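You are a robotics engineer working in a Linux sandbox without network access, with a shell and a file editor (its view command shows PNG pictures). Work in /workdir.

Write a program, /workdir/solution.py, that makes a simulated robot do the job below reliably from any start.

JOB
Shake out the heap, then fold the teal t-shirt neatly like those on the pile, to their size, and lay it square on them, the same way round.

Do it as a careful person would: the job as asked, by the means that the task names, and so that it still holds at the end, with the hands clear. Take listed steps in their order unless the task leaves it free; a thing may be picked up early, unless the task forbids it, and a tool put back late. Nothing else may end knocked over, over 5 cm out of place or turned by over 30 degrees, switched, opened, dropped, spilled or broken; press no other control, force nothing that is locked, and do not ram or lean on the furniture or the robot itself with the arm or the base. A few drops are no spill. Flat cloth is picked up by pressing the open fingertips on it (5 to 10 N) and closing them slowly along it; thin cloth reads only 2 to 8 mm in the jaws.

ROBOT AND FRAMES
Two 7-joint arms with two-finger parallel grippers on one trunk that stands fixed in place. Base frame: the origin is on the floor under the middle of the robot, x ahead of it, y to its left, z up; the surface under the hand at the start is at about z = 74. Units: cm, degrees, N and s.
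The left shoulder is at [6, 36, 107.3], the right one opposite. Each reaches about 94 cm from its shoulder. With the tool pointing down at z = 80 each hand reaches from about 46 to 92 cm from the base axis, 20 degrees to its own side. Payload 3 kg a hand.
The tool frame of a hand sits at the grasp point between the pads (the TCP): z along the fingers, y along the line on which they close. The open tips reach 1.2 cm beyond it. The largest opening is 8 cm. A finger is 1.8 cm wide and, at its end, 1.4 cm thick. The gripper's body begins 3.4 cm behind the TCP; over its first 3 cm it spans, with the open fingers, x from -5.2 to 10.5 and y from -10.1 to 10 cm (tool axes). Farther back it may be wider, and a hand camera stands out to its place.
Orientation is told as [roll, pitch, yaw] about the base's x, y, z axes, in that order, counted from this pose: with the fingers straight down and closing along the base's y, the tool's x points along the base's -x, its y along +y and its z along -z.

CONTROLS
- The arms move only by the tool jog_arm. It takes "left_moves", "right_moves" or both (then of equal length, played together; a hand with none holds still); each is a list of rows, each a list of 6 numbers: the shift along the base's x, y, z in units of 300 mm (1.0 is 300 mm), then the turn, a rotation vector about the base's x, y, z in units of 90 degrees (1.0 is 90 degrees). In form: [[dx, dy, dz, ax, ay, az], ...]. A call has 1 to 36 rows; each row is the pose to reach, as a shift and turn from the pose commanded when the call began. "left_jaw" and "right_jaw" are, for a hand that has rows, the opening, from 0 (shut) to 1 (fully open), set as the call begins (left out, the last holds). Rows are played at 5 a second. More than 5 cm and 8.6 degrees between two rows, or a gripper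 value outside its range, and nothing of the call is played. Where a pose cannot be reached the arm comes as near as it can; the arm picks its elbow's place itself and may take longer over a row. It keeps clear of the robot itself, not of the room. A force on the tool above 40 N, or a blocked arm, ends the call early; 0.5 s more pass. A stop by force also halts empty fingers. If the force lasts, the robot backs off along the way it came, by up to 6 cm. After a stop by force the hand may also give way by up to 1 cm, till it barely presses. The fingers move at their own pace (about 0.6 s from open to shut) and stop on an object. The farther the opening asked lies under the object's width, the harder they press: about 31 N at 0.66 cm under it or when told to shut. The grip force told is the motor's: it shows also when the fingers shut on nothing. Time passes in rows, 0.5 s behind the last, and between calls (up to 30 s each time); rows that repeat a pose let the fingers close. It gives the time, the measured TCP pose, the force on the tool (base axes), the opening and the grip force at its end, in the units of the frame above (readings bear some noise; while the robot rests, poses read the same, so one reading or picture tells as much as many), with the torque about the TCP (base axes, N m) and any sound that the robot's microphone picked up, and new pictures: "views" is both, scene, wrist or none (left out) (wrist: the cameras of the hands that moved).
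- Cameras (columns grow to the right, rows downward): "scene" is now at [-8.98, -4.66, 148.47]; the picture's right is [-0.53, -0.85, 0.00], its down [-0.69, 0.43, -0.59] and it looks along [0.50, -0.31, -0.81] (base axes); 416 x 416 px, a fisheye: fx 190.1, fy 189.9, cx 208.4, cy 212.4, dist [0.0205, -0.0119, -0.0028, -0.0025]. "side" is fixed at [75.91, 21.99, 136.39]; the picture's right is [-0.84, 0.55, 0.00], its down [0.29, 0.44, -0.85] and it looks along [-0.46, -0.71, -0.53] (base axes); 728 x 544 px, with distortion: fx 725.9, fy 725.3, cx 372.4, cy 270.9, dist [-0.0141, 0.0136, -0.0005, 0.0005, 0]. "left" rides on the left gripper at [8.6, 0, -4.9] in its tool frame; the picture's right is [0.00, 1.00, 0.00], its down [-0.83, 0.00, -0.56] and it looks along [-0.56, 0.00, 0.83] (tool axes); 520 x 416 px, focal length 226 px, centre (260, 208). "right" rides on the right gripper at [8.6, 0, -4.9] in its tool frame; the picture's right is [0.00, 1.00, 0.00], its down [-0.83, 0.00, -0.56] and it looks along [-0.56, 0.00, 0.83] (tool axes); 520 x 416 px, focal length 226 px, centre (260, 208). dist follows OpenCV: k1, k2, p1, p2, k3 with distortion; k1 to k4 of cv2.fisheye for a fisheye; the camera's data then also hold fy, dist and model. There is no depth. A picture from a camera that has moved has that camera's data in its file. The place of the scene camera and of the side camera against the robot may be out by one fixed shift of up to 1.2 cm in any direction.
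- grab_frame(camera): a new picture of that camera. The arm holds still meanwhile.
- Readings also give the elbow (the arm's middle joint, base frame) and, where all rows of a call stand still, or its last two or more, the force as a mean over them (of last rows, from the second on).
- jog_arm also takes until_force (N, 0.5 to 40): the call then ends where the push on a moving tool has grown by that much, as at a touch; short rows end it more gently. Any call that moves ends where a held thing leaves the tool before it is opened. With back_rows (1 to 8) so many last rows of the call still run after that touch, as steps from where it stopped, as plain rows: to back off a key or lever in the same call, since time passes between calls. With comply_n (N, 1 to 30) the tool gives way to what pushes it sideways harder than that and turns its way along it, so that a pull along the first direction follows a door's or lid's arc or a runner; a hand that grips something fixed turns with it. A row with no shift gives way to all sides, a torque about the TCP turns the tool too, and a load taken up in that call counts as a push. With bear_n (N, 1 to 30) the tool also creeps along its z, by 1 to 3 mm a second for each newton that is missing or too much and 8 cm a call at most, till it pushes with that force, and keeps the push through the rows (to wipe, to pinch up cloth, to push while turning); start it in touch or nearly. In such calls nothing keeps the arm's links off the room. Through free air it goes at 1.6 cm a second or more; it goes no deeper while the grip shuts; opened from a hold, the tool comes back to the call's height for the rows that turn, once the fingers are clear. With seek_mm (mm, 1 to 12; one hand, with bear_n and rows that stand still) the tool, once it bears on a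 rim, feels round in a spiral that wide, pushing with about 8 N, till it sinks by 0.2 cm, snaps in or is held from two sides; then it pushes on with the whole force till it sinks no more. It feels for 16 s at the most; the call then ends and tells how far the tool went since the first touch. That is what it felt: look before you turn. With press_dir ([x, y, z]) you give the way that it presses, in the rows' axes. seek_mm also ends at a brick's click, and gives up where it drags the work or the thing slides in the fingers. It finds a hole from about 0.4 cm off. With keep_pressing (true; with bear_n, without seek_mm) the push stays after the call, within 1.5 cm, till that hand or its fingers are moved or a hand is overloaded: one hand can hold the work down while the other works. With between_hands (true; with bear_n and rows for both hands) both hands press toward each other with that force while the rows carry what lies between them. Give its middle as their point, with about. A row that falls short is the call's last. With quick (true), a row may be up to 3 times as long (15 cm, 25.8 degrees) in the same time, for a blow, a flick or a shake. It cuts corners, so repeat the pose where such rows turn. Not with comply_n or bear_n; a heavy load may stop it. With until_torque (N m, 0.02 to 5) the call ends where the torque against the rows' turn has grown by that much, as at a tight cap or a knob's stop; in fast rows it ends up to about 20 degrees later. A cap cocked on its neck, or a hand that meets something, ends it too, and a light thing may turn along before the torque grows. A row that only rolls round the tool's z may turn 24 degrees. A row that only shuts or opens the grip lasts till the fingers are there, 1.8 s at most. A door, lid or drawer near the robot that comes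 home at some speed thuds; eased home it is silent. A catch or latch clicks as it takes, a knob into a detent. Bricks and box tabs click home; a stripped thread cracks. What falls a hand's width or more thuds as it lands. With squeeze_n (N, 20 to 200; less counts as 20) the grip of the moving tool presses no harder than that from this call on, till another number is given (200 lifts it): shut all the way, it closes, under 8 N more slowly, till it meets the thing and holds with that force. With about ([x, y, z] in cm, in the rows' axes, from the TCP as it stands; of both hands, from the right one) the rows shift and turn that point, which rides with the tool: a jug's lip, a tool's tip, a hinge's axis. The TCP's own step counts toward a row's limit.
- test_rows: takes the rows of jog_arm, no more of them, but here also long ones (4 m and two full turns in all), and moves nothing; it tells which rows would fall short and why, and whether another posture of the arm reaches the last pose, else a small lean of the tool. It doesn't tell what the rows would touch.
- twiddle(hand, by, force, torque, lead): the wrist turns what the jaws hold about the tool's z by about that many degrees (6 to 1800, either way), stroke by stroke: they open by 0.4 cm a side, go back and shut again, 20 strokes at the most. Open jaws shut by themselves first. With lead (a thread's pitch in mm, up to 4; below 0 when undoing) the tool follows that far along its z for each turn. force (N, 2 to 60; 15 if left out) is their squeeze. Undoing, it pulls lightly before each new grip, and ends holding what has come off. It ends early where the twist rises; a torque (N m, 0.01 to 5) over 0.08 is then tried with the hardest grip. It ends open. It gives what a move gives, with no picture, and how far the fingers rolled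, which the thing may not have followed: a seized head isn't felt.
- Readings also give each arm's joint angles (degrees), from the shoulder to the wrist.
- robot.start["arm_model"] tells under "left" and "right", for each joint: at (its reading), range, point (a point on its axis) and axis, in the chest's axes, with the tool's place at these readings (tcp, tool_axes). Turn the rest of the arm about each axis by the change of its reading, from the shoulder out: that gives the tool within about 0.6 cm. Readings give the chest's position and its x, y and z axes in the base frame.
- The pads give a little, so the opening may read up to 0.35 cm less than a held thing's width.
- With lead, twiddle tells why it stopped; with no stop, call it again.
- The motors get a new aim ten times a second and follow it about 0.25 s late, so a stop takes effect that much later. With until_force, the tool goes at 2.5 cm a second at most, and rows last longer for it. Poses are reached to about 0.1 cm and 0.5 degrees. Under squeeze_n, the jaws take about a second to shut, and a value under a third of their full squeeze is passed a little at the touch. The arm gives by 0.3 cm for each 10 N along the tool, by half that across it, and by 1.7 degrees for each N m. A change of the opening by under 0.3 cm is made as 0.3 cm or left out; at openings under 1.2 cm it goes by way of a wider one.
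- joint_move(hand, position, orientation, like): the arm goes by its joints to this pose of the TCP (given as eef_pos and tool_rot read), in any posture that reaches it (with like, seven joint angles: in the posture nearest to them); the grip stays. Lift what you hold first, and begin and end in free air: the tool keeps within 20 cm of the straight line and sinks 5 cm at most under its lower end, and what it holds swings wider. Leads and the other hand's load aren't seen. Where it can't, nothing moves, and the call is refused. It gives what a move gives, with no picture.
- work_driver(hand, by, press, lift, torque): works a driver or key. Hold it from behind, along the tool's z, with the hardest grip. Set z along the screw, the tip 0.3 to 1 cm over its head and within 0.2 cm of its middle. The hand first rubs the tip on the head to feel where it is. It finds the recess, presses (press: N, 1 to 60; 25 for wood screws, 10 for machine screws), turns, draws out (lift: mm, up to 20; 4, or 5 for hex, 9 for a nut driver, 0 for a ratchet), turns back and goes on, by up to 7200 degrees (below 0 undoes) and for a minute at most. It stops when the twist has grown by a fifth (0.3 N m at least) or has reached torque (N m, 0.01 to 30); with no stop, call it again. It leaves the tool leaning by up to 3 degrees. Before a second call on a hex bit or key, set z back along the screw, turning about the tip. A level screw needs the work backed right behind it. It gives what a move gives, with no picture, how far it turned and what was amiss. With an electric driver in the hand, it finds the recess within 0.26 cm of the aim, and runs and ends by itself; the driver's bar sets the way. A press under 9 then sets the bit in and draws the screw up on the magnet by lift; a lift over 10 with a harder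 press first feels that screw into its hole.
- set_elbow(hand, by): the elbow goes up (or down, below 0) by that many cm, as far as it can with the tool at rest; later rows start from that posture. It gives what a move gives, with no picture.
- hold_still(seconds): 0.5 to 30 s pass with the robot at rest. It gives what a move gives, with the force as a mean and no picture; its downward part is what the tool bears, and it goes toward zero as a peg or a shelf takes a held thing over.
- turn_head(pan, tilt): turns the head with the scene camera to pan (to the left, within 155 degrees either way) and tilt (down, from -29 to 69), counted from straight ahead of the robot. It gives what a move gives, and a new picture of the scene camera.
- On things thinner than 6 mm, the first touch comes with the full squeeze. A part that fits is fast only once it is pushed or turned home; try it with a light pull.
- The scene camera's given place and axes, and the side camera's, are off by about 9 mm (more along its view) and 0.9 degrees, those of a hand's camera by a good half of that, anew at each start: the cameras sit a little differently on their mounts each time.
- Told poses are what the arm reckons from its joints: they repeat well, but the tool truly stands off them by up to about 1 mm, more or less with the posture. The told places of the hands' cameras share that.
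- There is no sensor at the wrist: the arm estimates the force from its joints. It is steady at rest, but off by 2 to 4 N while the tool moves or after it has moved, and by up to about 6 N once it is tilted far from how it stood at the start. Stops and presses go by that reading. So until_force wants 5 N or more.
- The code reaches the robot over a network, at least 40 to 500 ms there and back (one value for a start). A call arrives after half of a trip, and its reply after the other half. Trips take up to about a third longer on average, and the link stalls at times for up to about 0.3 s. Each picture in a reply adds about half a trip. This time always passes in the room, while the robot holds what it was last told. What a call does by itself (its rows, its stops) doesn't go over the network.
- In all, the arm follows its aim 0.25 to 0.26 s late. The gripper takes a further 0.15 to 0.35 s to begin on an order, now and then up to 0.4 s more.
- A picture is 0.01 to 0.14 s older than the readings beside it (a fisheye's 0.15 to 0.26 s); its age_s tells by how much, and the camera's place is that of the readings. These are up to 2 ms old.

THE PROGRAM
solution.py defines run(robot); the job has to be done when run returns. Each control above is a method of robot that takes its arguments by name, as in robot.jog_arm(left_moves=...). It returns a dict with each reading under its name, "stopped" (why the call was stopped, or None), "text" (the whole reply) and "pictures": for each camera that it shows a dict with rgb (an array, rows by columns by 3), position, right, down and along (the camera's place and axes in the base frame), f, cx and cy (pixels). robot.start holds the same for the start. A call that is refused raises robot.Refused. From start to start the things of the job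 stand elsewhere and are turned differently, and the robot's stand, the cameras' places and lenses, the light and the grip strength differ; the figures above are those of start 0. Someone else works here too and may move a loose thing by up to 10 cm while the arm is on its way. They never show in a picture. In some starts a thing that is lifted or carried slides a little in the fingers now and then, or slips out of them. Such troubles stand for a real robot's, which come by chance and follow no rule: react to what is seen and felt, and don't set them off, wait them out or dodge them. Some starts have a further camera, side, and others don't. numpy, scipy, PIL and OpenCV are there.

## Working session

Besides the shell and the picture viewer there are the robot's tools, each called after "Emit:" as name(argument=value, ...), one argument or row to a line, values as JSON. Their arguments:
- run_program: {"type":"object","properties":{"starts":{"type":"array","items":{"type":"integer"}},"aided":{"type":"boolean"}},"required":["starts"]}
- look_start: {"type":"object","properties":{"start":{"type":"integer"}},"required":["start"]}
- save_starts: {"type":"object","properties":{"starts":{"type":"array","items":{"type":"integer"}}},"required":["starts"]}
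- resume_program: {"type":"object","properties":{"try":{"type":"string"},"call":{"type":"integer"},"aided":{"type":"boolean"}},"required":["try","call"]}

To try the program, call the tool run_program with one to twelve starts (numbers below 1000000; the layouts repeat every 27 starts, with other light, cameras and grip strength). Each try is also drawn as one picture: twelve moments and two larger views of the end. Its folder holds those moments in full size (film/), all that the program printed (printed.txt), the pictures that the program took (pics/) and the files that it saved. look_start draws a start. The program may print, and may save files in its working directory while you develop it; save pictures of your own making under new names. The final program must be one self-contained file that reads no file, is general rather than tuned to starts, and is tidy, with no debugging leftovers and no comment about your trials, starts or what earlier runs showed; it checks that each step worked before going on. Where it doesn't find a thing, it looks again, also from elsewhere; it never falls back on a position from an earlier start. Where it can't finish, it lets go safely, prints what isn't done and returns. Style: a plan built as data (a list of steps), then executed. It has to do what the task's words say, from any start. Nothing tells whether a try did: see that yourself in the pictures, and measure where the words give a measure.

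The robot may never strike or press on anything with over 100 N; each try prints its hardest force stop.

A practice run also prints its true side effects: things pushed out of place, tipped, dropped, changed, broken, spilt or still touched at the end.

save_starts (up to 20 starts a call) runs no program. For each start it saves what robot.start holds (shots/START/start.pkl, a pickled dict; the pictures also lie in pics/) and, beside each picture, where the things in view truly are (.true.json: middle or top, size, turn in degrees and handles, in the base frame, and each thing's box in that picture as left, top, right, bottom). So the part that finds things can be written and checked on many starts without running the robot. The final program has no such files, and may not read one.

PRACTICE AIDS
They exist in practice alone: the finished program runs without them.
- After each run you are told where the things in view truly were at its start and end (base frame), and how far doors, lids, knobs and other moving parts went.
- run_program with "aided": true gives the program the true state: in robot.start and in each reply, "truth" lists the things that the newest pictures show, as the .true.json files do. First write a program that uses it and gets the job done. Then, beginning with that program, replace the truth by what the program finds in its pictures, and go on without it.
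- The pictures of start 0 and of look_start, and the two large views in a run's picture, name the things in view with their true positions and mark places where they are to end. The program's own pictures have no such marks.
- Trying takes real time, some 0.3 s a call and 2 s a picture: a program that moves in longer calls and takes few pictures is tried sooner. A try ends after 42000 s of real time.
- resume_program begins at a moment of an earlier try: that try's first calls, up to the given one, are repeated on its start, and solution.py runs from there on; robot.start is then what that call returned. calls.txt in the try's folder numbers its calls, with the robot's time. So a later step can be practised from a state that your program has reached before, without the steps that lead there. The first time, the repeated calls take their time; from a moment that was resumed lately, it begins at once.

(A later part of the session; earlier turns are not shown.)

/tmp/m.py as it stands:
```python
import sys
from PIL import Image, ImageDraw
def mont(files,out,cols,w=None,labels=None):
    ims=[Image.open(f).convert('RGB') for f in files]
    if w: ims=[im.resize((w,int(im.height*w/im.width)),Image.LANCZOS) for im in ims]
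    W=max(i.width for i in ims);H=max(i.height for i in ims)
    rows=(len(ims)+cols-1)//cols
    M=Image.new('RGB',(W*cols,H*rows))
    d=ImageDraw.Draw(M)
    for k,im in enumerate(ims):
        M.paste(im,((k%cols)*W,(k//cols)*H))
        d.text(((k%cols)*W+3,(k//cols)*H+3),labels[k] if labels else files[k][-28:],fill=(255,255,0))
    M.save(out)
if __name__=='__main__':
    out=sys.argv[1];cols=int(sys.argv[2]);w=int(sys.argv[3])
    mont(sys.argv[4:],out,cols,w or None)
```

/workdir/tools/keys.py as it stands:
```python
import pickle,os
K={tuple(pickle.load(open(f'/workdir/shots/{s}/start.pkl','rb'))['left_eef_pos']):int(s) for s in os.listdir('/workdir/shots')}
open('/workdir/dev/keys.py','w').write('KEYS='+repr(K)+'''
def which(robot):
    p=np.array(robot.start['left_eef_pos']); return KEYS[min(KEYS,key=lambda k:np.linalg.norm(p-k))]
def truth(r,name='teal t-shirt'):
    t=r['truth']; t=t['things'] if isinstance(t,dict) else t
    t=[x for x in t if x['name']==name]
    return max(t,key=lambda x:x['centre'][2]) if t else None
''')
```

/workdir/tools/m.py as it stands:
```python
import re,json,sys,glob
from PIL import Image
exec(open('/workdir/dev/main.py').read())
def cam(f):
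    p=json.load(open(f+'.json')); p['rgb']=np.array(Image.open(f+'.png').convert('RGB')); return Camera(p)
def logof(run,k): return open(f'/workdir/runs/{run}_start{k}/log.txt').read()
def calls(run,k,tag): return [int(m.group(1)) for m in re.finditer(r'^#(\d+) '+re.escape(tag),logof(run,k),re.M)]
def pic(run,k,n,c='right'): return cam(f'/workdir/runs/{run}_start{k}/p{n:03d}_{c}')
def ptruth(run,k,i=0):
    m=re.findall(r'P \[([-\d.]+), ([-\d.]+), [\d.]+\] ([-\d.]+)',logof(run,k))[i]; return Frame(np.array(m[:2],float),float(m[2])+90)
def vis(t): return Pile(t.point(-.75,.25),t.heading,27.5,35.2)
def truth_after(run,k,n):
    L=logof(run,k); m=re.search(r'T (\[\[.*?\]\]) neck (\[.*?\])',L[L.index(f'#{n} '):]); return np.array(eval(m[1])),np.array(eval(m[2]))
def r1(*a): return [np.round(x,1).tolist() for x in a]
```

```bash
cd /workdir && sed -n 420,969p dev/main.py
```

```text
                arguments["quick"] = True
            if jaw is not None:
                arguments[hand + "_jaw"] = jaw
        self.call("jog_arm", **arguments)

    def follow(self, rows, jaw, options):
        """Plays poses, goes on where a row fell short, and checks that no hold was lost."""
        holding = [hand for hand in rows if self.holds(hand) and jaw is None]
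        by_feel = "bear_n" in options or "until_force" in options
        shortfalls = 0
        while True:
            count = len(next(iter(rows.values())))
            played = min(count, 36)
            self.jog({hand: poses[:played] for hand, poses in rows.items()}, jaw, options)
            if any(not self.holds(hand) for hand in holding):
                raise Setback("the shirt slipped out of the fingers")
            if by_feel:
                return
            if self.readings.get("stopped"):
                raise Setback(f"the arm was stopped ({self.readings['stopped']})")
            off = np.max([[step_between(self.pose(hand), pose) for pose in poses[:played]]
                          for hand, poses in rows.items()], axis=0)
            if off[-1] < 2.5 and played == count:
                return
            if off[-1] >= 2.5:
                shortfalls += 1
                if shortfalls > 3:
                    raise Setback("an arm cannot reach where it should go")
                self.clear_elbow()
                played = min(int(off.argmin()) + 1, count - 1)
            rest = Motion(self, *rows).to(speed=8, ramp=1, **{hand: poses[played] for hand, poses in rows.items()})
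            rows = {hand: rest.poses[hand][1:] + poses[played + 1:] for hand, poses in rows.items()}


def step_between(start, end, degrees_per_cm=1.72):
    """The length of a step between two poses, be it a shift or a turn."""
    return max(distance(start[0], end[0]), np.linalg.norm(turn_between(start[1], end[1])) / degrees_per_cm)


def eased(hand, position, rotation):
    """Leans the hand where its wrist would come too near to its own shoulder."""
    for _ in range(40):
        fingers = rotation[:, 2]
        wrist = position - 20.7 * fingers - SHOULDER[hand]
        axis = np.cross(wrist, fingers)
        if math.hypot(wrist @ fingers, np.linalg.norm(axis) - 8.8) >= 23:
            break
        rotation = Rotation.from_rotvec(0.02 * unit(axis)).as_matrix() @ rotation
    return position, rotation


class Motion:
    """A chain of poses, one a row, for one hand or both."""

    def __init__(self, arms, *hands):
        self.arms = arms
        self.poses = {hand: [arms.pose(hand)] for hand in hands or HANDS}

    def to(self, speed=11, ramp=2.5, **targets):
        """Goes through one pose or a list of them for each hand; a rotation of None is kept.

        The speed is in cm a row. It builds up and dies down over `ramp` rows, which leaves
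        hanging cloth at rest if that is the time of one swing.
        """
        targets = {hand: way if isinstance(way, list) else [way] for hand, way in targets.items()}
        legs = max(map(len, targets.values()))
        ways = {}
        for hand, poses in self.poses.items():
            way = ways[hand] = [poses[-1]]
            for position, rotation in targets.get(hand, []):
                way.append((np.array(position, float), way[-1][1] if rotation is None else rotation))
            way += [way[-1]] * (legs + 1 - len(way))
        lengths = [max(1e-3, *(step_between(way[i], way[i + 1], 2 if speed > 4.8 else 1.7) for way in ways.values()))
                   for i in range(legs)]
        run = np.r_[0, np.cumsum(lengths)]
        count = math.ceil(run[-1] / speed)
        window = np.clip(ramp - np.arange(math.ceil(ramp)), 0, 1) / ramp
        marks = np.clip(np.arange(1, count + len(window))[:, None] - np.arange(len(window)), 0, count)
        marks = marks / count * run[-1]
        for hand, way in ways.items():
            positions = [np.interp(marks, run, column) @ window for column in np.transpose([p for p, _ in way])]
            rotations = Slerp(run, Rotation.from_matrix([r for _, r in way]))(np.minimum(marks @ window, run[-1]))
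            self.poses[hand] += zip(np.transpose(positions), rotations.as_matrix())
        return self

    def through(self, *stations, **pace):
        """Goes through stations that each give a pose for every hand."""
        return self.to(**{hand: [station[hand] for station in stations] for hand in self.poses}, **pace)

    def rise(self, height, **pace):
        return self.to(**{hand: (poses[-1][0] + [0, 0, height], None) for hand, poses in self.poses.items()}, **pace)

    def back(self, length, **pace):
        """Draws the fingers back along themselves."""
        return self.to(**{hand: (poses[-1][0] - length * poses[-1][1][:, 2], None)
                          for hand, poses in self.poses.items()}, **pace)

    def shake(self, height):
        for poses in self.poses.values():
            position, rotation = poses[-1]
            poses += [(position + [0, 0, height], rotation), (position, rotation)] * 2
        return self

    def wait(self, rows):
        for poses in self.poses.values():
            poses += [poses[-1]] * rows
        return self

    def play(self, jaw=None, **options):
        rows = {hand: [eased(hand, *pose) for pose in poses[1:]] for hand, poses in self.poses.items()}
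        self.arms.follow(rows, jaw, options)


# ---------------------------------------------------------------- handling cloth

LOOK_TILT = 15
LOOK_DOWN = aim(0, -LOOK_TILT)
LEFT_PARKED = ([40, 24, 116], LOOK_DOWN)


def pinch(arms, poses, via=None, inward=0.0):
    """Pinches up flat cloth with each hand at its pose, which is given on the cloth's surface.

    A hand that comes up empty tries again, harder and nearer to the other hand by `inward`.
    """
    def above(height, hands):
        return {hand: (poses[hand][0] + [0, 0, FINGERTIP + height], poses[hand][1]) for hand in hands}

    hands = list(poses)
    stations = ([via] if via else []) + [above(9, hands)]
    Motion(arms, *hands).through(*stations).through(above(1.1, hands), speed=4, ramp=2).wait(1).play(jaw=1)
    for force in (8, 11, 12):
        Motion(arms, *hands).wait(8).play(bear_n=force)
        Motion(arms, *hands).wait(1).play(jaw=0, bear_n=force)
        hands = [hand for hand in poses if not arms.holds(hand)]
        if not hands:
            return
        if inward:
            between = unit(poses["left"][0] - poses["right"][0])
            poses = {hand: (place - SIDE[hand] * inward * between, turn) for hand, (place, turn) in poses.items()}
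        Motion(arms, *hands).rise(2, speed=2, ramp=1).wait(2).through(above(1.1, hands), speed=3, ramp=1).play(jaw=1)
    raise Setback("the fingers did not get hold of the cloth")


def tauten(arms, most, force):
    """Draws the hands apart till the cloth between them is taut, and gives their distance."""
    if most > 0.5:
        goal = arms.position("right") + most * unit(arms.position("right") - arms.position("left"))
        Motion(arms, "right").to(speed=0.5, ramp=1, right=(goal, None)).play(until_force=force)
    return arms.span()


def let_go(arms, *hands, back):
    """Opens the hands a little and draws them out of the cloth."""
    return Motion(arms, *hands).wait(3).back(back, speed=4 if back < 6 else 11)


def look_down(arms, motion, **places):
    """Ends a motion with the hands' cameras above some places, and takes their pictures."""
    motion.to(**{hand: (place, LOOK_DOWN) for hand, place in places.items()}).wait(1).play(jaw=0.45, views="wrist")
    return arms.cameras


def search(arms, hand, places, locate, camera=None):
    """Looks for something in a picture at hand, then from each of the places; None if in vain."""
    found = locate(camera) if camera else None
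    for place in places:
        if found:
            break
        found = locate(look_down(arms, Motion(arms, hand), **{hand: place})[hand])
    return found


def hang_pose(height):
    azimuth, tilt = np.interp(height, [145, 166], [70, 80]), np.interp(height, [112, 145, 166], [0, 55, 80])
    return at(HANG_AXIS, height), grip(np.interp(height, [112, 145], [80, azimuth]), azimuth, tilt)


def watch_pose(azimuth):
    """Where the left hand looks at the lower end of the hanging shirt."""
    return at(HANG_AXIS - 27 * along(azimuth), 100), aim(azimuth, 60)


def hand_over(job):
    """Passes what the left hand holds to the right hand, by way of the top of the pile."""
    arms, spot = job.arms, job.pile.point(-3, -2)
    if arms.position("right")[1] > -60:
        look_down(arms, Motion(arms, "right").rise(8), right=[48, -68, 122])
    slanted = aim(-70, 40)
    height = min(arms.position("left")[2], 125)
    Motion(arms, "left").to(speed=7, left=[([40, -34, height], slanted), ([40, -34, 92], None),
                                           (at(spot, 86), None), (at(spot, PILE_TOP + 2.5), None)]).play()
    let_go(arms, "left", back=7).to(left=LEFT_PARKED).play(jaw=0.45)
    trail = heading_of(spot - [40, -40])
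    pinch(arms, {"right": (at(spot - 2.5 * along(trail), PILE_TOP + 0.3), grip(trail))})


def pick_up(job):
    """Pinches the shirt where it sticks out most; if it lies wholly on the pile, there."""
    arms, pile = job.arms, job.pile
    tips = search(arms, "right", [[54, -50, 122], [50, -78, 130], [48, -40, 134]],
                  lambda camera: locate_tips(TopView(camera, TABLE + 0.7, pile), pile))
    if tips:
        tip = tips[job.missed_tips % len(tips)]
        pose = at(tip.origin, TABLE), grip((tip.heading + 30) % 180 - 30)
    elif job.near_pile:
        pose = at(pile.point(9, -9), PILE_TOP + 1), grip(pile.heading + 90)
    else:
        raise Setback("the shirt is nowhere to be seen")
    try:
        pinch(arms, {"right": pose})
    except Setback:
        job.missed_tips += 1
        raise


def cross_line(pile):
    """Where the spread shirt's middle is to lie: just clear of the pile, in reach of both hands."""
    frame = Frame([max(62, pile.origin[0] + 3), 0], SPREAD_HEADING)
    corners = [pile.point(end * pile.length / 2, -pile.width / 2) for end in (-1, 1)]
    return Frame(frame.point(frame.local(corners)[:, 0].max() + SPREAD_GAP, 0), SPREAD_HEADING)


def lay_sideways(job, span):
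    """Hangs the shirt by one side, shakes it and lays it down, moving away from the robot.

    The hands begin at a hem corner (left) and a shoulder (right), `span` apart on the cloth.
    This turns over a shirt that was taken by its near side.
    """
    arms, pile = job.arms, job.pile
    line = cross_line(pile)
    shoulder = pile.length + CROSS_ALLOWANCE + SHOULDER_HOLD[0] - 1
    hem, side = 2 * HALF_BODY - 4, HALF_BODY + SHOULDER_HOLD[1] - TUCK

    def station(out_left, out_right, up_left=0, up_right=0, lean=20):
        left, right = hem - out_left + up_left, side - out_right + up_right
        run = math.sqrt(span ** 2 - (left - right) ** 2 - (out_left - out_right) ** 2)
        return {"left": (at(line.point(shoulder - run, out_left - HALF_BODY), TABLE + left), grip(line.heading, -40, lean)),
                "right": (at(line.point(shoulder, out_right - HALF_BODY), TABLE + right), grip(line.heading + 10, -35, lean))}

    lifted = {"left": ([42, -14, 106], grip(-80, -60, 30)), "right": ([54, -60, 102], grip(-60))}
    Motion(arms).through(lifted, station(14, 10, 26, 25)).shake(9).through(station(-2, -13, 15, 3), ramp=CALM).play()
    span = tauten(arms, 5, 5) - 0.3
    Motion(arms).through(station(-3, -3, 1), station(33, 33, 1, lean=25), station(38, 39.5, 3, 3, lean=28),
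                         speed=4, ramp=3).wait(1).play()
    cameras = look_down(arms, let_go(arms, back=6), left=LEFT_PARKED[0], right=at(line.point(22, -6), 124))
    return cameras["right"], Frame(line.point(pile.length + CROSS_ALLOWANCE, 0), line.heading)


# ---------------------------------------------------------------- the steps

class Job:
    """What is known so far."""

    def __init__(self, robot):
        self.arms = Arms(robot)
        self.pile = self.collar = self.fold = None
        self.missed_tips = 0
        self.near_pile = False


def find_pile(job):
    arms = job.arms
    cameras = look_down(arms, Motion(arms).rise(4), left=[46, -3, 120], right=[52, -52, 124])
    job.pile = search(arms, "left", [[44, 8, 130], [54, -12, 124]], locate_pile, cameras["left"])
    job.pile = job.pile or locate_pile(cameras["right"])
    if job.pile is None:
        raise Setback("the pile is nowhere to be seen")


def measure_pile(job):
    """Views the pile with the right hand turned two ways, which also shows its camera's error."""
    arms, rough = job.arms, job.pile
    Motion(arms, "left").to(left=LEFT_PARKED).play(jaw=1)
    cameras, yaw = [], 170
    for turn in (0, yaw):
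        pose = at(rough.origin + 3 * along(turn), 120), aim(turn, -LOOK_TILT)
        Motion(arms, "right").to(right=pose).wait(1).play(jaw=1, views="wrist")
        cameras.append(arms.cameras["right"])
    Motion(arms, "right").to(right=([54, -40, 122], aim(yaw / 2, -LOOK_TILT))).play()
    piles = [locate_pile(camera) for camera in cameras]
    if None in piles or distance(piles[0].origin, piles[1].origin) > 4.5:
        job.pile = piles[1] or piles[0] or rough
        return
    error = np.linalg.solve(np.eye(2) - Frame((0, 0), yaw).axes.T, piles[0].origin - piles[1].origin)
    arms.camera_errors["right"] = cameras[0].axes @ at(error, 0)
    means = [np.mean([getattr(pile, name) for pile in piles + [rough]]) for name in ("heading", "width", "length")]
    job.pile = Pile(piles[0].origin - error, *means)


def hang_up(job):
    """Gets the shirt hanging from the right hand alone, whichever hand holds it now."""
    arms = job.arms
    if arms.holds("right"):
        let_go(arms, "left", back=8).to(left=LEFT_PARKED).play(jaw=1)
    elif arms.holds("left"):
        hand_over(job)
    else:
        pick_up(job)
    start = arms.position("right")
    way = [(start + [0, 0, 12], None)] if start[2] < 100 else []
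    way += [hang_pose(height) for height in (112, 145) if height > start[2]] + [hang_pose(166)]
    aside = [LEFT_PARKED] * (len(way) - 1) + [([54, 4, 110], grip(-60))]
    Motion(arms).to(right=way, left=aside).wait(1).play(views="wrist")
    job.pile = relocate_pile(arms.cameras["left"], job.pile)


def catch_corner(job):
    """The left hand takes the lowest tip, which is a corner of the shirt."""
    arms, misses = job.arms, 0
    for _ in range(7):
        cameras = []
        for azimuth in (-138, -110):
            Motion(arms, "left").to(left=watch_pose(azimuth)).wait(1).play(jaw=1, views="wrist")
            cameras.append(arms.cameras["left"])
        if not arms.holds("right"):
            raise Setback("the shirt slipped out of the fingers")
        tip, height = locate_lowest_tip(*cameras), arms.position("right")[2]
        excess = 18 if tip is None else tip[2] - CATCH_HEIGHT
        if excess > 7 and height > 128:
            Motion(arms, "right").to(ramp=CALM, right=hang_pose(max(height - excess, 126))).play()
        elif tip is not None:
            azimuth = np.clip(heading_of(tip - cameras[1].position), -130, -105)
            goal, forward = tip + [0, 0, 3.8 + 0.5 * misses], at(along(azimuth), 0)
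            reach = Motion(arms, "left").to(ramp=2, left=(goal - 12 * forward, aim(azimuth, 85)))
            reach.to(speed=4.5, ramp=2, left=(goal + (1.5, 0, 3)[misses % 3] * forward, None)).play()
            Motion(arms, "left").wait(1).play(jaw=0)
            if arms.holds("left"):
                return
            misses += 1
            let_go(arms, "left", back=13).play(jaw=1)
    raise Setback("the left hand did not catch the lowest corner")


def shake_out(job):
    """Stretches the shirt between the hands, shakes it and lays it down towards the robot."""
    arms = job.arms
    span = arms.span() - 0.5
    start = (arms.position("left") + arms.position("right")) / 2
    middle = -18 - span / 2
    azimuth = heading_of(arms.pose("left")[1][:, 2])

    def swung(share):
        centre = start + (np.array([50, middle + 4, 130]) - start) * share
        half = (span / 2 - math.sin(math.pi * share)) * np.r_[0, -along(90 - 90 * share)[0], along(90 - 90 * share)[1]]
        return {"left": (centre - half, aim(azimuth + (-80 - azimuth) * share ** 2, 85 - 40 * share)),
                "right": (centre + half, aim(80 - 80 * share, 80 - 35 * share))}

    def level(x, height):
        return {"left": ([x, middle + span / 2, height], aim(-65, 40)),
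                "right": ([x, middle - span / 2, height], aim(-20, 40))}

    Motion(arms).through(*map(swung, np.linspace(0.2, 1, 5))).shake(10).through(level(66, 126), ramp=CALM).play()
    Motion(arms).through(level(36, 92), speed=4.7, ramp=4).play()
    camera = look_down(arms, let_go(arms, "right", back=8), right=[48, -66, 122])["right"]
    arms.clear_elbow()
    if span < 62:
        raise Setback("the shirt was not held by two opposite corners")
    shoulder = [*top_edge(0, TOP_EDGE[0][-1]), CUFF_END]
    job.collar = search(arms, "right", [[54, -58, 126]], camera=camera, locate=lambda picture: locate_collar(
        TopView(picture, TABLE + 0.4, job.pile), shoulder, [50, -74], 22, -46, 0.55))
    if job.collar is None:
        raise Setback("no shoulder lies flat")


def spread(job):
    """Lays the shirt out, and turns it over till it lies face up."""
    arms = job.arms
    pinch(arms, {"right": (at(job.collar.point(*SHOULDER_HOLD), TABLE), grip(job.collar.heading + 12))})
    job.near_pile = True
    for _ in range(3):
        camera, planned = lay_sideways(job, BODY_LENGTH + SHOULDER_HOLD[0] - 6.4)
        found = search(arms, "right", [at(planned.point(-6, -12), 120)], lambda picture: locate_chest(picture, planned), camera)
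        if not found:
            raise Setback("the shirt does not lie flat")
        job.collar, face_up = found
        if face_up:
            return
        pinch(arms, {"left": (at(job.collar.point(7.8 - BODY_LENGTH, 4 - HALF_BODY), PILE_TOP), grip(job.collar.heading)),
                     "right": (at(job.collar.point(SHOULDER_HOLD[0], -SHOULDER_HOLD[1]), TABLE),
                               grip(job.collar.heading - 12))}, inward=2)
    raise Setback("the shirt does not come to lie face up")


def fold_across(job):
    """Lifts the shirt across its middle till the hem hangs free, and lays it back over the hem."""
    arms, collar, line = job.arms, job.collar, cross_line(job.pile)
    length = job.pile.length + CROSS_ALLOWANCE
    drop = BODY_LENGTH - length - TUCK

    def station(frame, ahead, height, leans=(0, 0), apart=0):
        return {hand: (at(frame.point(ahead, CROSS_HOLD[hand] - SIDE[hand] * apart), height),
                       tilted(aim(frame.heading + 90, 12), frame.heading, lean)) for hand, lean in zip(HANDS, leans)}

    holds = station(collar, -length, TABLE + 0.3)
    place = holds["left"][0]
    strain = np.clip(distance(place[:2], SHOULDER["left"][:2]) - 76, 0, 7)
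    holds["left"] = place, aim(collar.heading + 90 - 4 * strain, 12 + 1.6 * strain)
    pinch(arms, holds, inward=1.5)
    line = Frame(line.point(0, line.local(collar.point(-length, 0))[1]), line.heading)
    top = CROSS_END + drop
    Motion(arms).through(station(line, top + 1, TABLE + drop + APEX, (40, -25), 0.7), speed=5, ramp=3).wait(3).play()
    Motion(arms).through(station(line, top - 2, TABLE + drop - 1, (35, -25), 0.7),
                         station(line, CROSS_END - CROSS_DRAG, PILE_TOP + 3.5, (10, -10), 0.3), speed=3.5, ramp=3).wait(1).play()
    fold = line.point(CROSS_END - CROSS_DRAG - 1.5, 0)
    planned = Frame(fold + (length - 2.5) * line.ahead, line.heading)
    camera = look_down(arms, let_go(arms, back=5).rise(6), left=[36, 14, 110], right=at(planned.point(-12, 3), 120))["right"]
    found = search(arms, "right", [at(planned.point(-6, -12), 120)], lambda picture: locate_chest(picture, planned), camera)
    if not found or not found[1] or distance(found[0].origin, planned.origin) > 6:
        raise Setback("the chest does not lie flat")
    job.collar, job.fold = Frame(found[0].origin, heading_of(found[0].origin - fold)), fold


def side_grip(hand, heading, lean=0):
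    """Closing across a side fold, leaning away from the other hand and towards the shirt's left."""
    return tilted(grip(heading, heading, SIDE[hand] * SPLAY), heading + 90, lean)


def side_station(place, height, heading, span, leans):
    """Both hands on a side fold, given by its middle and the heading of the collar."""
    return {hand: (at(place - SIDE[hand] * span / 2 * along(heading), height), side_grip(hand, heading, lean))
            for hand, lean in zip(HANDS, leans)}


def lift_by_side(job):
    """Pinches the shirt along its near fold line and hangs it over the pile, that side doubled back."""
    arms, pile, collar = job.arms, job.pile, job.collar
    half = pile.width / 2 + SIDE_ALLOWANCE
    holds = {"left": at(collar.point(collar.local(job.fold)[0] + SIDE_HOLD[1], -half), PILE_TOP + 0.4),
             "right": at(collar.point(-SIDE_HOLD[0], -half), TABLE + 0.3)}
    pinch(arms, {hand: (holds[hand], side_grip(hand, collar.heading)) for hand in HANDS}, inward=1)
    span = arms.span() + STRETCH
    start = (arms.position("left") + arms.position("right"))[:2] / 2
    lift = Motion(arms).through(side_station(start + [9, 2], 100, collar.heading, span, (0, 0)),
                                side_station(start + [8, 10], 127, collar.heading + 25, span, (0, 10)), speed=8)
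    if SHAKE:
        lift.shake(SHAKE)
    above = pile.point(pile.length / 2 - SIDE_HOLD[0] - span / 2, pile.width / 2 + OVERSHOOT - 25)
    turning = [side_station(above, 129, pile.heading - rest, span, np.multiply(LEANS[0], 1 - rest / 70))
               for rest in (40, 20, 0)]
    lift.through(*turning, speed=7, ramp=CALM).wait(2).play()


def lay_on_pile(job):
    """Lays the far side down first, moving to the left, and brings the chest back over it."""
    arms, pile, span = job.arms, job.pile, job.arms.span()
    half, chest = pile.width / 2, pile.width - TUCK
    middle = pile.length / 2 - SIDE_HOLD[0] - span / 2 + STRETCH / 2 + SIDE_SHIFT

    def station(left, up, leans, slack=0):
        return side_station(pile.point(middle, left), PILE_TOP + up, pile.heading, span - slack, leans)

    Motion(arms).through(station(half + OVERSHOOT, chest + 0.5, LEANS[1]), speed=3.5, ramp=CALM).play()
    Motion(arms).through(station(half - chest / 2, LOW * chest, LEANS[1]), station(END[0] - half + 0.8, END[1] + 3.4, LEANS[2]),
                         station(END[0] - half, END[1], LEANS[2], STRETCH), speed=3.5, ramp=3).wait(1).play()
    look_down(arms, let_go(arms, back=5).rise(8), left=[32, 24, 112], right=at(pile.origin + [2, -2], 118))


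def smooth(job):
    """Pats the folded edges flat, from one shoulder round to the other."""
    arms, pile = job.arms, job.pile
    side = [(ahead, pile.width / 2 - 3.4) for ahead in np.linspace(pile.length / 2 - 8, 3.5 - pile.length / 2, 4)]
    spots = [(ahead, -left) for ahead, left in side] + [(side[-1][0], 0)] + side[::-1]
    pats = Motion(arms, "right").to(right=(at(pile.point(*spots[0]), PILE_TOP + 12), grip(pile.heading + PAT_YAW)))
    for spot in spots:
        pats.to(speed=4.5, ramp=1, right=(at(pile.point(*spot), PILE_TOP + 7), None))
        pats.rise(PAT_HEIGHT + FINGERTIP - 7, speed=2.2, ramp=1.5).wait(1).play(jaw=0.36)
        pats = Motion(arms, "right").rise(7 - PAT_HEIGHT - FINGERTIP, speed=4.5, ramp=1)
    look_down(arms, pats, right=at(pile.origin + [2, -2], 118))


def inspect(job):
    """Checks that the shirt lies face up on the pile and matches its outline."""
    pile = job.pile
    view = TopView(job.arms.cameras["right"], PILE_TOP + 1.5)
    collar = locate_collar(view, top_edge(-10, 10), pile.point(pile.length / 2, 0), 6, pile.heading, 0.7)
    if collar is None or view.print_middle(collar) is None:
        raise Setback("the collar and the print do not show on top")
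    overhang = (abs(pile.local(view.grid[largest_part(view.mask)])) - [pile.length / 2, pile.width / 2]).max()
    if overhang > 3.2:
        raise Setback(f"the shirt overhangs the pile by {overhang:.1f} cm")


# ---------------------------------------------------------------- the plan

Step = namedtuple("Step", "words action")

PLAN = [
    Step("find the pile", find_pile),
    Step("measure the pile", measure_pile),
    Step("hang the shirt from the right hand", hang_up),
    Step("catch its lowest corner", catch_corner),
    Step("shake it out", shake_out),
    Step("spread it face up", spread),
    Step("fold its hem under", fold_across),
    Step("lift it by one side", lift_by_side),
    Step("lay it on the pile with its sides folded under", lay_on_pile),
    Step("pat it smooth", smooth),
    Step("check that it lies neatly", inspect),
]
FRESH_START = [step.action for step in PLAN].index(hang_up)


def regroup(job):
    """Lifts the empty hands clear and straightens their arms, for a fresh start."""
    arms = job.arms
    for hand, place in (("left", LEFT_PARKED[0]), ("right", [48, -68, 122])):
        if not arms.holds(hand) and distance(arms.position(hand), place) > 5:
            if arms.position(hand)[2] < 100:
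                Motion(arms, hand).wait(2).rise(14).play(jaw=1)
            arms.unwind(hand, place, LOOK_TILT)


def give_up(job):
    """Lowers whatever is held onto the table, lets go and lifts the hands clear."""
    arms = job.arms
    holding = [hand for hand in HANDS if arms.holds(hand)]
    low = {"left": ([44, -22, 88], aim(-70, 40)), "right": ([50, -62, 88], grip(0))}
    motions = [lambda: Motion(arms, *holding).through(low, speed=6).play()] if holding else []
    for hand in HANDS:
        if hand in holding or arms.position(hand)[2] < 100:
            motions.append(lambda hand=hand: let_go(arms, hand, back=6).rise(12).play(jaw=1))
    for motion in motions:
        try:
            motion()
        except (Setback, arms.robot.Refused) as trouble:
            print(f"While letting go: {trouble}")


def run(robot):
    job, began = Job(robot), time.time()
    index = restarts = 0
    troubled = False
    while index < len(PLAN):
        step = PLAN[index]
        try:
            if troubled:
                troubled = False
                regroup(job)
            step.action(job)
            index += 1
        except (Setback, robot.Refused) as trouble:
            print(f"Trying to {step.words}: {trouble}.")
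            restarts += 1
            if restarts > MAX_RESTARTS or time.time() - began > MAX_SECONDS:
                give_up(job)
                print("Not done: " + "; ".join(left.words for left in PLAN[index:]) + ".")
                return
            index, troubled = min(index, FRESH_START), True
    print("The shirt lies folded on the pile.")
```

```bash
cd /workdir && cat dev/wrap.py dev/ghost2.py dev/r1.py; cut -c1-200 dev/keys.py; cat tools/prof.py tools/mid.py; ls runs | tail -30
```

```text
# ======================= development wrapper
import sys,json,traceback
LOG=open('log.txt','w'); EXTRA=True; SAVE=True
def log(*a): print(*a,file=LOG,flush=True)
def _who():
    f=sys._getframe(2); names=[]
    while f:
        n=f.f_code.co_name
        if n not in('call','jog','follow','play','_call','_run','run','<module>','<lambda>','search','wrapped','gjog'): names.append(n)
        if n=='run': break
        f=f.f_back
    return '<'.join(names[:2])
_call0=Arms.call
def _call(s,control,**k):
    tag=_who()+(':'+control if control!='jog_arm' else ':shut' if 0 in(k.get('left_jaw'),k.get('right_jaw')) else ':press' if 'bear_n' in k else '')
    if EXTRA and control=='jog_arm': k['views']='both' if k.get('views') or tag.split('<')[0] in('catch_corner','shake_out','lay_sideways','lift_by_side','lay_on_pile','fold_across','hand_over','hang_up') else 'wrist' if ':shut' in tag else None
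    if k.get('views',1) is None: del k['views']
    t=time.time(); s.n=getattr(s,'n',0)+1
    try: _call0(s,control,**k)
    except Exception as x: log(f'#{s.n} {tag} REFUSED',x); raise
    r=s.readings
    log(f"#{s.n} {tag} t={r['t']} w={time.time()-t:.0f} {(r.get('stopped') or '')[:70]}",*(f"| {h[0]} {r[h+'_eef_pos']} F{r[h+'_wrist_force']} o{r[h+'_opening']}" for h in HANDS))
    log('      J',*(f"{r[h+'_joint angles']} e{np.round(r[h+'_elbow'])}" for h in HANDS))
    if 'short' in r['text']: log('   SHORT',[l for l in r['text'].split('\n') if 'short' in l])
    for c,p in (r.get('pictures') or {}).items() if SAVE else []:
        cv2.imwrite(f'p{s.n:03d}_{c}.png',p['rgb'][...,::-1]); json.dump({a:(np.asarray(v).tolist()) for a,v in p.items() if a!='rgb'},open(f'p{s.n:03d}_{c}.json','w'))
    if r.get('truth') and r.get('pictures'):
        t=truth(r); s.last_truth=r
        if t: log('    T',t['own_corners'],'neck',t['neck'],'open',t['lies_open'],'top',t['top_z'],'corners',t['corners'])
        t=truth(r,'folded teal t-shirt')
        if t: log('    P',t['centre'],t['yaw'])
Arms.call=_call
def _show(v):
    if isinstance(v,Pile): return f'Pile({v.origin.round(2)},{v.heading:.1f},{v.width:.2f},{v.length:.2f})'
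    if isinstance(v,Frame): return f'({v.origin.round(1)},{v.heading:.1f})'
    if isinstance(v,bool): return v
    if isinstance(v,(list,tuple)): return [_show(x) for x in v]
    return np.round(v,1) if v is not None else None
def _wrap(n):
    f=globals()[n]
    def wrapped(*a,**k):
        v=f(*a,**k); log('  >',n,_show(v)); return v
    globals()[n]=wrapped
_print=print
def print(*a,**k):
    if 'file' not in k: log('PRINT',*a)
    _print(*a,**k)
JOB=[]; PROFILE=False; _run=run; VARS={}; HOOK=None
def run(robot):
    try:
        k=globals()['START']=which(robot); V=VARS.get(k,{}); globals().update(V); log('start',k,V)
        for n in 'locate_pile relocate_pile locate_tips locate_collar locate_chest locate_lowest_tip tauten'.split(): _wrap(n)
        for i,st in enumerate(PLAN):
            def wrapped(job,f=st.action):
                log('STEP',f.__name__); JOB[:]=[job]; f(job)
                if f.__name__=='measure_pile': log('  > pile',_show(job.pile),job.arms.camera_errors['right'].round(2))
                if HOOK: HOOK(job,f.__name__)
            PLAN[i]=st._replace(action=wrapped)
        if EXTRA: robot.turn_head(pan=-30,tilt=40)
        _run(robot)
        if PROFILE and JOB: profile(JOB[0]); log('TRUTH',truth(JOB[0].arms.last_truth))
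    except Exception: log(traceback.format_exc()); print('EXC')

def profile(job):
    arms,pile=job.arms,job.pile
    goal=(at(pile.point(0,-27),86.5),aim(90+pile.heading,45))
    Motion(arms,'right').to(right=[(goal[0]+[0,0,14],goal[1]),goal]).wait(1).play(jaw=1,views='wrist')
    Motion(arms,'right').rise(20).play()
FORCE_SIDE=False
def resumed(robot,pile,error,script):
    try:
        job=Job(robot); job.pile=pile; job.arms.camera_errors['right']=np.array(error); log('  > pile',_show(pile),np.array(error))
        script(job)
    except Exception: log(traceback.format_exc()); print('EXC')
# contact-free rehearsal: perception and holds are faked, paths stay above the cloth
EXTRA=False
_jog=Arms.jog; _pose=Arms.position
def _floor(p): return float(np.interp(distance(p[:2],[58,-41]),[24,30],[93,82]))
def gjog(s,rows,jaw,options):
    s.held=getattr(s,'held',{h:False for h in HANDS}); s.dz=getattr(s,'dz',{h:0 for h in HANDS})
    o={k:v for k,v in options.items() if k not in('bear_n',)}; R={}
    for h,v in rows.items(): R[h]=[(at(p,max(p[2],_floor(p))),r) for p,r in v]; s.dz[h]=0
    _jog(s,R,None,o)
    for h,v in rows.items():
        s.dz[h]=R[h][-1][0][2]-v[-1][0][2]
        if jaw is not None: s.held[h]=jaw==0
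Arms.jog=gjog
Arms.position=lambda s,h:_pose(s,h)-[0,0,getattr(s,'dz',{}).get(h,0)]
Arms.holds=lambda s,h:getattr(s,'held',{}).get(h,False)
_unwind=Arms.unwind
def _unw(s,h,*a): _unwind(s,h,*a); s.dz[h]=0
Arms.unwind=_unw
SEEN={}
def once(n): SEEN[n]=SEEN.get(n,0)+1; return SEEN[n]
MODE=''
def locate_lowest_tip(a,b): return np.array([39,-24,118. if 'high' in MODE and once('tip')==1 else 90.])
def locate_collar(view,corners,near,radius,heading,worst):
    if radius==22 and heading==-46: return None if 'over' in MODE and once('d')<=2 else Frame([48,-75],-49)
    return Frame(near,heading)
TopView.print_middle=lambda s,c:None if 'flip' in MODE and once('f')==1 else c.point(-20,0)
_tips=locate_tips
def locate_tips(view,pile): return [] if 'again' in MODE and SEEN.get('insp') else _tips(view,pile)
def HOOK(job,name):
    if name=='inspect' and 'again' in MODE and once('insp')==1: raise Setback('ghost')
_tauten=tauten
def tauten(arms,most,force):
    v=_tauten(arms,most,force); n=once('t')
    for h in HANDS:
        for i in(1,2):
            if f'slip{h[0]}{i}' in MODE and n==i: arms.held[h]=False; raise Setback('ghost slip')
    return v
def inspect(job): pass
PLAN[-1]=PLAN[-1]._replace(action=inspect)
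LEANS=((-30,25),(-10,25),(40,45)); END=(2.6,3.0); OVERSHOOT=2
def reposition(job):
    arms,pile=job.arms,job.pile; span=arms.span()
    above = pile.point(pile.length / 2 - SIDE_HOLD[0] - span / 2, pile.width / 2 + OVERSHOOT - 25)
    Motion(arms).through(side_station(above,129,pile.heading,span,LEANS[0]),speed=3,ramp=CALM).play()
def script(job):
    arms,pile=job.arms,job.pile
    reposition(job); lay_on_pile(job); profile(job)
    m=Motion(arms,'right'); g=grip(pile.heading+90)
    m.to(right=(at(pile.point(0,-15),105),g))
    for s,l in ((8,-11.5),(-12,-11),(-12,11.5)):
        p=pile.point(s,l)
        m.to(right=(at(p,PILE_TOP+8),g)).to(right=(at(p,PILE_TOP+1.2+1.4),g),speed=2,ramp=1).wait(2).rise(6,speed=4,ramp=1)
        m.play(jaw=0.35,views='wrist'); m=Motion(arms,'right')
    look_down(arms,m,right=at(pile.origin+[2,-2],118)); profile(job)
def run(robot): resumed(robot,Pile([53.79,-6.46],2.6,27.53,35.62),[0.41,-0.77,-0.27],script)
KEYS={(40.92, -4.19, 110.45): 3, (48.46, -2.4, 104.35): 54, (47.85, -8.25, 101.65): 23, (48.37, -3.55, 106.83): 8, (52.51, -0.1, 103.72): 5, (58.78, -0.42, 109.02): 17, (40.66, -5.63, 106.88): 26, (61
def which(robot):
    p=np.array(robot.start['left_eef_pos']); return KEYS[min(KEYS,key=lambda k:np.linalg.norm(p-k))]
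def truth(r,name='teal t-shirt'):
    t=r['truth']; t=t['things'] if isinstance(t,dict) else t
    t=[x for x in t if x['name']==name]
    return max(t,key=lambda x:x['centre'][2]) if t else None
# usage: prof.py out run:k ... : final top view + side profile (rectified onto the vertical plane along the right edge)
exec(open('/workdir/tools/fin.py').read().split("if __name__")[0])
def side(run,k,n,l=-11,px=11):
    c=camE(run,k,n); t=ptruth(run,k,-1)
    z,s=np.meshgrid(np.arange(87,73,-1/px),np.arange(-22,22,1/px),indexing='ij')
    P=np.dstack([t.origin+s[...,None]*t.ahead+l*t.left,z]); im=c.sample(c.rgb,P)
    im=(255*(im/max(np.percentile(im,97),1)).clip(0,1)**.6).astype(np.uint8)
    for h in (77.8,79.8,81.8,83.8): im[int((87-h)*px),::6]=(255,255,0)
    return im
if __name__=='__main__':
    ims=[]
    for a in sys.argv[2:]:
        run,k=a.split(':'); k=int(k)
        try:
            L=logof(run,k); tops=[n for n in calls(run,k,'look_down') if re.search(rf'#{n} look_down<(script|smooth|pat|insp)',L)]
            for n in tops:
                later=[m for m in calls(run,k,'profile') if m>n]
                if later and [x for x in tops if n<x<later[0]]: later=[]
                top=final(run,k,n=n); ims.append(np.vstack([top,side(run,k,later[0]) if later else np.zeros((154,top.shape[1],3),np.uint8)]))
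        except Exception as x: print(a,'x',repr(x))
    while len(ims)%4 and len(ims)>4: ims.append(ims[0]*0)
    Image.fromarray(np.vstack([np.hstack(ims[i:i+4]) for i in range(0,len(ims),4)])).save(sys.argv[1])
# usage: mid.py run out tag z k... : rectified view after a step with the fitted collar frame
exec(open('/workdir/tools/fin.py').read().split("if __name__")[0])
run,out,tag,z=sys.argv[1:5]; z=float(z); ims=[]
for k in map(int,sys.argv[5:]):
    try:
        n=calls(run,k,tag)[-1]; c=camE(run,k,n); L=logof(run,k); L=L[L.index(f'#{n} '):]
        m=re.search(r"locate_chest \['\(\[(.*?)\],(.*?)\)",L); F=Frame(np.array(m[1].split(),float),float(m[2]))
        S=38 if 'lay' in tag else 24
        G=Frame(F.point(-S+5,0),F.heading); im,xy=rect(c,G,z,S,40,6); im=im.copy()
        P=lambda p:xy(*G.local(p[:2]))
        cv2.line(im,P(F.origin),P(F.point(-2*S,0)),(255,255,0),1)
        for h in re.search(r':shut.*?l (\[.*?\]).*?r (\[.*?\])',L).groups(): cv2.circle(im,P(np.array(eval(h))),5,(255,0,0),2)
        cs,neck=truth_after(run,k,n)
        for p in [*cs,neck]: cv2.circle(im,P(p),3,(255,0,255),-1)
        t=ptruth(run,k); cv2.polylines(im,[np.array([P(t.point(a*18,b*14)) for a,b in[(1,1),(1,-1),(-1,-1),(-1,1)]])],True,(255,160,0),1)
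        print(k,r1(F.origin,F.heading),'neck',*r1(F.local(neck[:2])),'own',*r1(F.local(cs[:,:2])))
        cv2.putText(im,f'{k}',(5,18),0,.6,(255,255,0),2); ims.append(im)
    except Exception as x: print(k,'x',repr(x))
while len(ims)%4 and len(ims)>4: ims.append(ims[0]*0)
Image.fromarray(np.vstack([np.hstack(ims[i:i+4]) for i in range(0,len(ims),4)])).save(out)
026_start21
026_start4
026_start7
026_start9
027_start0
027_start1
027_start10
027_start13
027_start14
027_start17
027_start18
027_start2
027_start21
027_start4
027_start7
027_start9
028_start0
029_start0
030_start0
030_start1
030_start13
030_start15
030_start17
030_start18
030_start19
030_start23
030_start3
030_start4
030_start7
030_start9
```

```bash
cd /workdir && cat tools/fin.py && python tools/prof.py /tmp/n01.png 030:{0,3,15,19,4,13,1,7} && grep -h TRUTH runs/030_start0/log.txt | head -2
```

```text
# usage: fin.py run out k...  : rectified final views in the true pile frame, with measures
exec(open('/workdir/tools/m.py').read())
def camE(run,k,n,c='right'):
    m=re.search(r'> pile Pile.*\) \[(.*?)\]',logof(run,k)); e=np.array(m[1].split(),float) if m and c=='right' else np.zeros(3)
    f=f'/workdir/runs/{run}_start{k}/p{n:03d}_{c}'; p=json.load(open(f+'.json')); p['rgb']=np.array(Image.open(f+'.png').convert('RGB')); return Camera(p,e)
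def rect(c,F,z,S=26,Wd=22,px=11):
    s,l=np.meshgrid(np.arange(S,-S,-1/px),np.arange(Wd,-Wd,-1/px),indexing='ij')
    P=F.origin+s[...,None]*F.ahead+l[...,None]*F.left
    im=c.sample(c.rgb,np.dstack([P,np.full(s.shape,z)])); im=(255*(im/max(np.percentile(im,99),1)).clip(0,1)**.75).astype(np.uint8)
    return im,(lambda s_,l_:(int((Wd-l_)*px),int((S-s_)*px)))
def final(run,k,tag='look_down<lay_on_pile',z=80,n=None):
    n=n or calls(run,k,tag)[-1]; c=camE(run,k,n); t=ptruth(run,k,-1); im,xy=rect(c,t,z); im=im.copy()
    cv2.rectangle(im,xy(18.6,14.3),xy(-18.6,-14.3),(255,255,0),1)
    v=TopView(c,z); m=largest_part(v.mask); o=t.local(v.grid[m])
    w=[(o[abs(o[:,0]-s)<.3,1].min(),o[abs(o[:,0]-s)<.3,1].max()) for s in(-15,-8,0,7,12)]
    cs,neck=truth_after(run,k,n); T=re.search(r'top ([\d.]+) corners (\[.*\])',logof(run,k)[logof(run,k).index(f'#{n} '):])
    print(k,'s %.1f..%.1f'%(o[:,0].min(),o[:,0].max()),'l %.1f..%.1f'%(o[:,1].min(),o[:,1].max()),'edges',' '.join('%.1f/%.1f'%x for x in w),'| neck',*r1(t.local(neck[:2])),'own',*r1(t.local(cs[:,:2])),'top',T[1],'corners',*r1(t.local(np.array(eval(T[2]))[:,:2])))
    cv2.putText(im,f'{k}',(5,18),0,.6,(255,255,0),2); return im
if __name__=='__main__':
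    run,out=sys.argv[1:3]; ims=[]
    for k in sys.argv[3:]:
        try: ims.append(final(run,int(k)))
        except Exception as x: print(k,'x',repr(x))
    while len(ims)%4 and len(ims)>4: ims.append(ims[0]*0)
    Image.fromarray(np.vstack([np.hstack(ims[i:i+4]) for i in range(0,len(ims),4)])).save(out)
0 s -18.4..18.1 l -14.5..13.2 edges -14.0/12.8 -14.4/12.9 -13.8/13.0 -14.1/12.7 -14.2/12.6 | neck [16.9, -0.9] own [[9.0, -0.1], [10.3, -4.2], [6.1, 5.8], [3.7, -6.4]] top 81.6 corners [[-17.0, 12.3], [-16.7, -13.3], [16.3, -14.1], [17.0, 12.1]]
3 s -18.8..17.3 l -14.2..13.1 edges -13.2/12.9 -13.4/12.7 -13.7/12.7 -13.9/12.8 -14.2/12.7 | neck [16.2, -0.5] own [[9.2, 1.5], [10.0, -3.8], [6.2, 6.6], [2.7, -6.6]] top 81.4 corners [[-18.7, -12.5], [15.3, -14.8], [15.0, 13.4], [-17.8, 12.8]]
15 s -18.2..18.0 l -14.4..14.5 edges -13.5/13.5 -14.0/14.5 -14.4/14.2 -14.3/14.0 -14.4/14.4 | neck [16.2, -1.2] own [[11.4, 6.1], [8.1, -3.8], [6.8, 5.7], [4.2, -4.5]] top 82.0 corners [[-16.0, 13.4], [-17.9, -12.1], [13.5, -14.5], [15.9, 14.6]]
19 s -19.0..16.9 l -14.1..16.9 edges -13.4/13.3 -14.0/14.4 -13.7/13.2 -13.5/13.1 -12.9/13.7 | neck [15.6, 0.9] own [[8.2, 0.5], [7.7, -5.7], [6.0, 5.3], [4.2, -7.0]] top 81.7 corners [[-18.3, 11.7], [-17.9, -12.6], [13.9, -13.5], [14.9, 14.2]]
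4 s -19.9..17.4 l -14.5..14.5 edges -13.8/14.1 -14.4/14.4 -14.5/14.2 -14.3/13.7 -13.2/13.5 | neck [16.2, 0.0] own [[7.5, 1.0], [7.9, -7.0], [5.5, 4.5], [1.8, -5.2]] top 82.9 corners [[-18.3, -12.4], [15.4, -12.2], [14.6, 13.9], [-18.9, 11.8]]
13 s -18.9..17.8 l -14.4..13.4 edges -13.8/13.2 -14.2/13.3 -13.8/13.2 -13.5/12.8 -13.2/12.8 | neck [16.7, 1.9] own [[8.6, -1.6], [9.6, -5.1], [6.5, 4.8], [1.3, -6.4]] top 82.1 corners [[-17.2, -13.0], [15.8, -11.8], [18.8, 9.3], [-18.3, 11.6]]
1 s -21.8..16.7 l -14.0..14.3 edges -13.1/13.4 -13.8/13.7 -13.7/14.1 -13.5/14.2 -12.9/14.1 | neck [15.7, 1.7] own [[6.0, -1.4], [7.0, -6.3], [6.1, 4.4], [2.3, -5.4]] top 82.5 corners [[-19.7, 10.3], [-18.4, -12.7], [14.7, -11.9], [15.2, 14.5]]
7 s -17.8..16.9 l -14.7..14.3 edges -14.0/13.3 -14.7/13.4 -14.3/14.0 -14.3/14.0 -14.2/14.1 | neck [15.7, -0.3] own [[9.9, 5.0], [7.1, -4.5], [4.1, 3.3], [3.4, -4.8]] top 82.5 corners [[-17.0, 12.0], [-16.8, -13.7], [15.3, -14.7], [15.0, 14.2]]
TRUTH {'name': 'teal t-shirt', 'centre': [52.1, -6.9, 79.1], 'corners': [[36.2, 4.9, 79.8], [37.8, -20.7, 80.4], [70.8, -19.7, 79.2], [70.1, 6.5, 79.4]], 'top_z': 81.6, 'own_corners': [[62.8, -6.1, 78.1], [64.3, -10.2, 79.1], [59.6, -0.4, 78.9], [57.8, -12.7, 78.0]], 'lies_open': 0.29, 'neck': [70.7, -6.5, 78.1]}
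```

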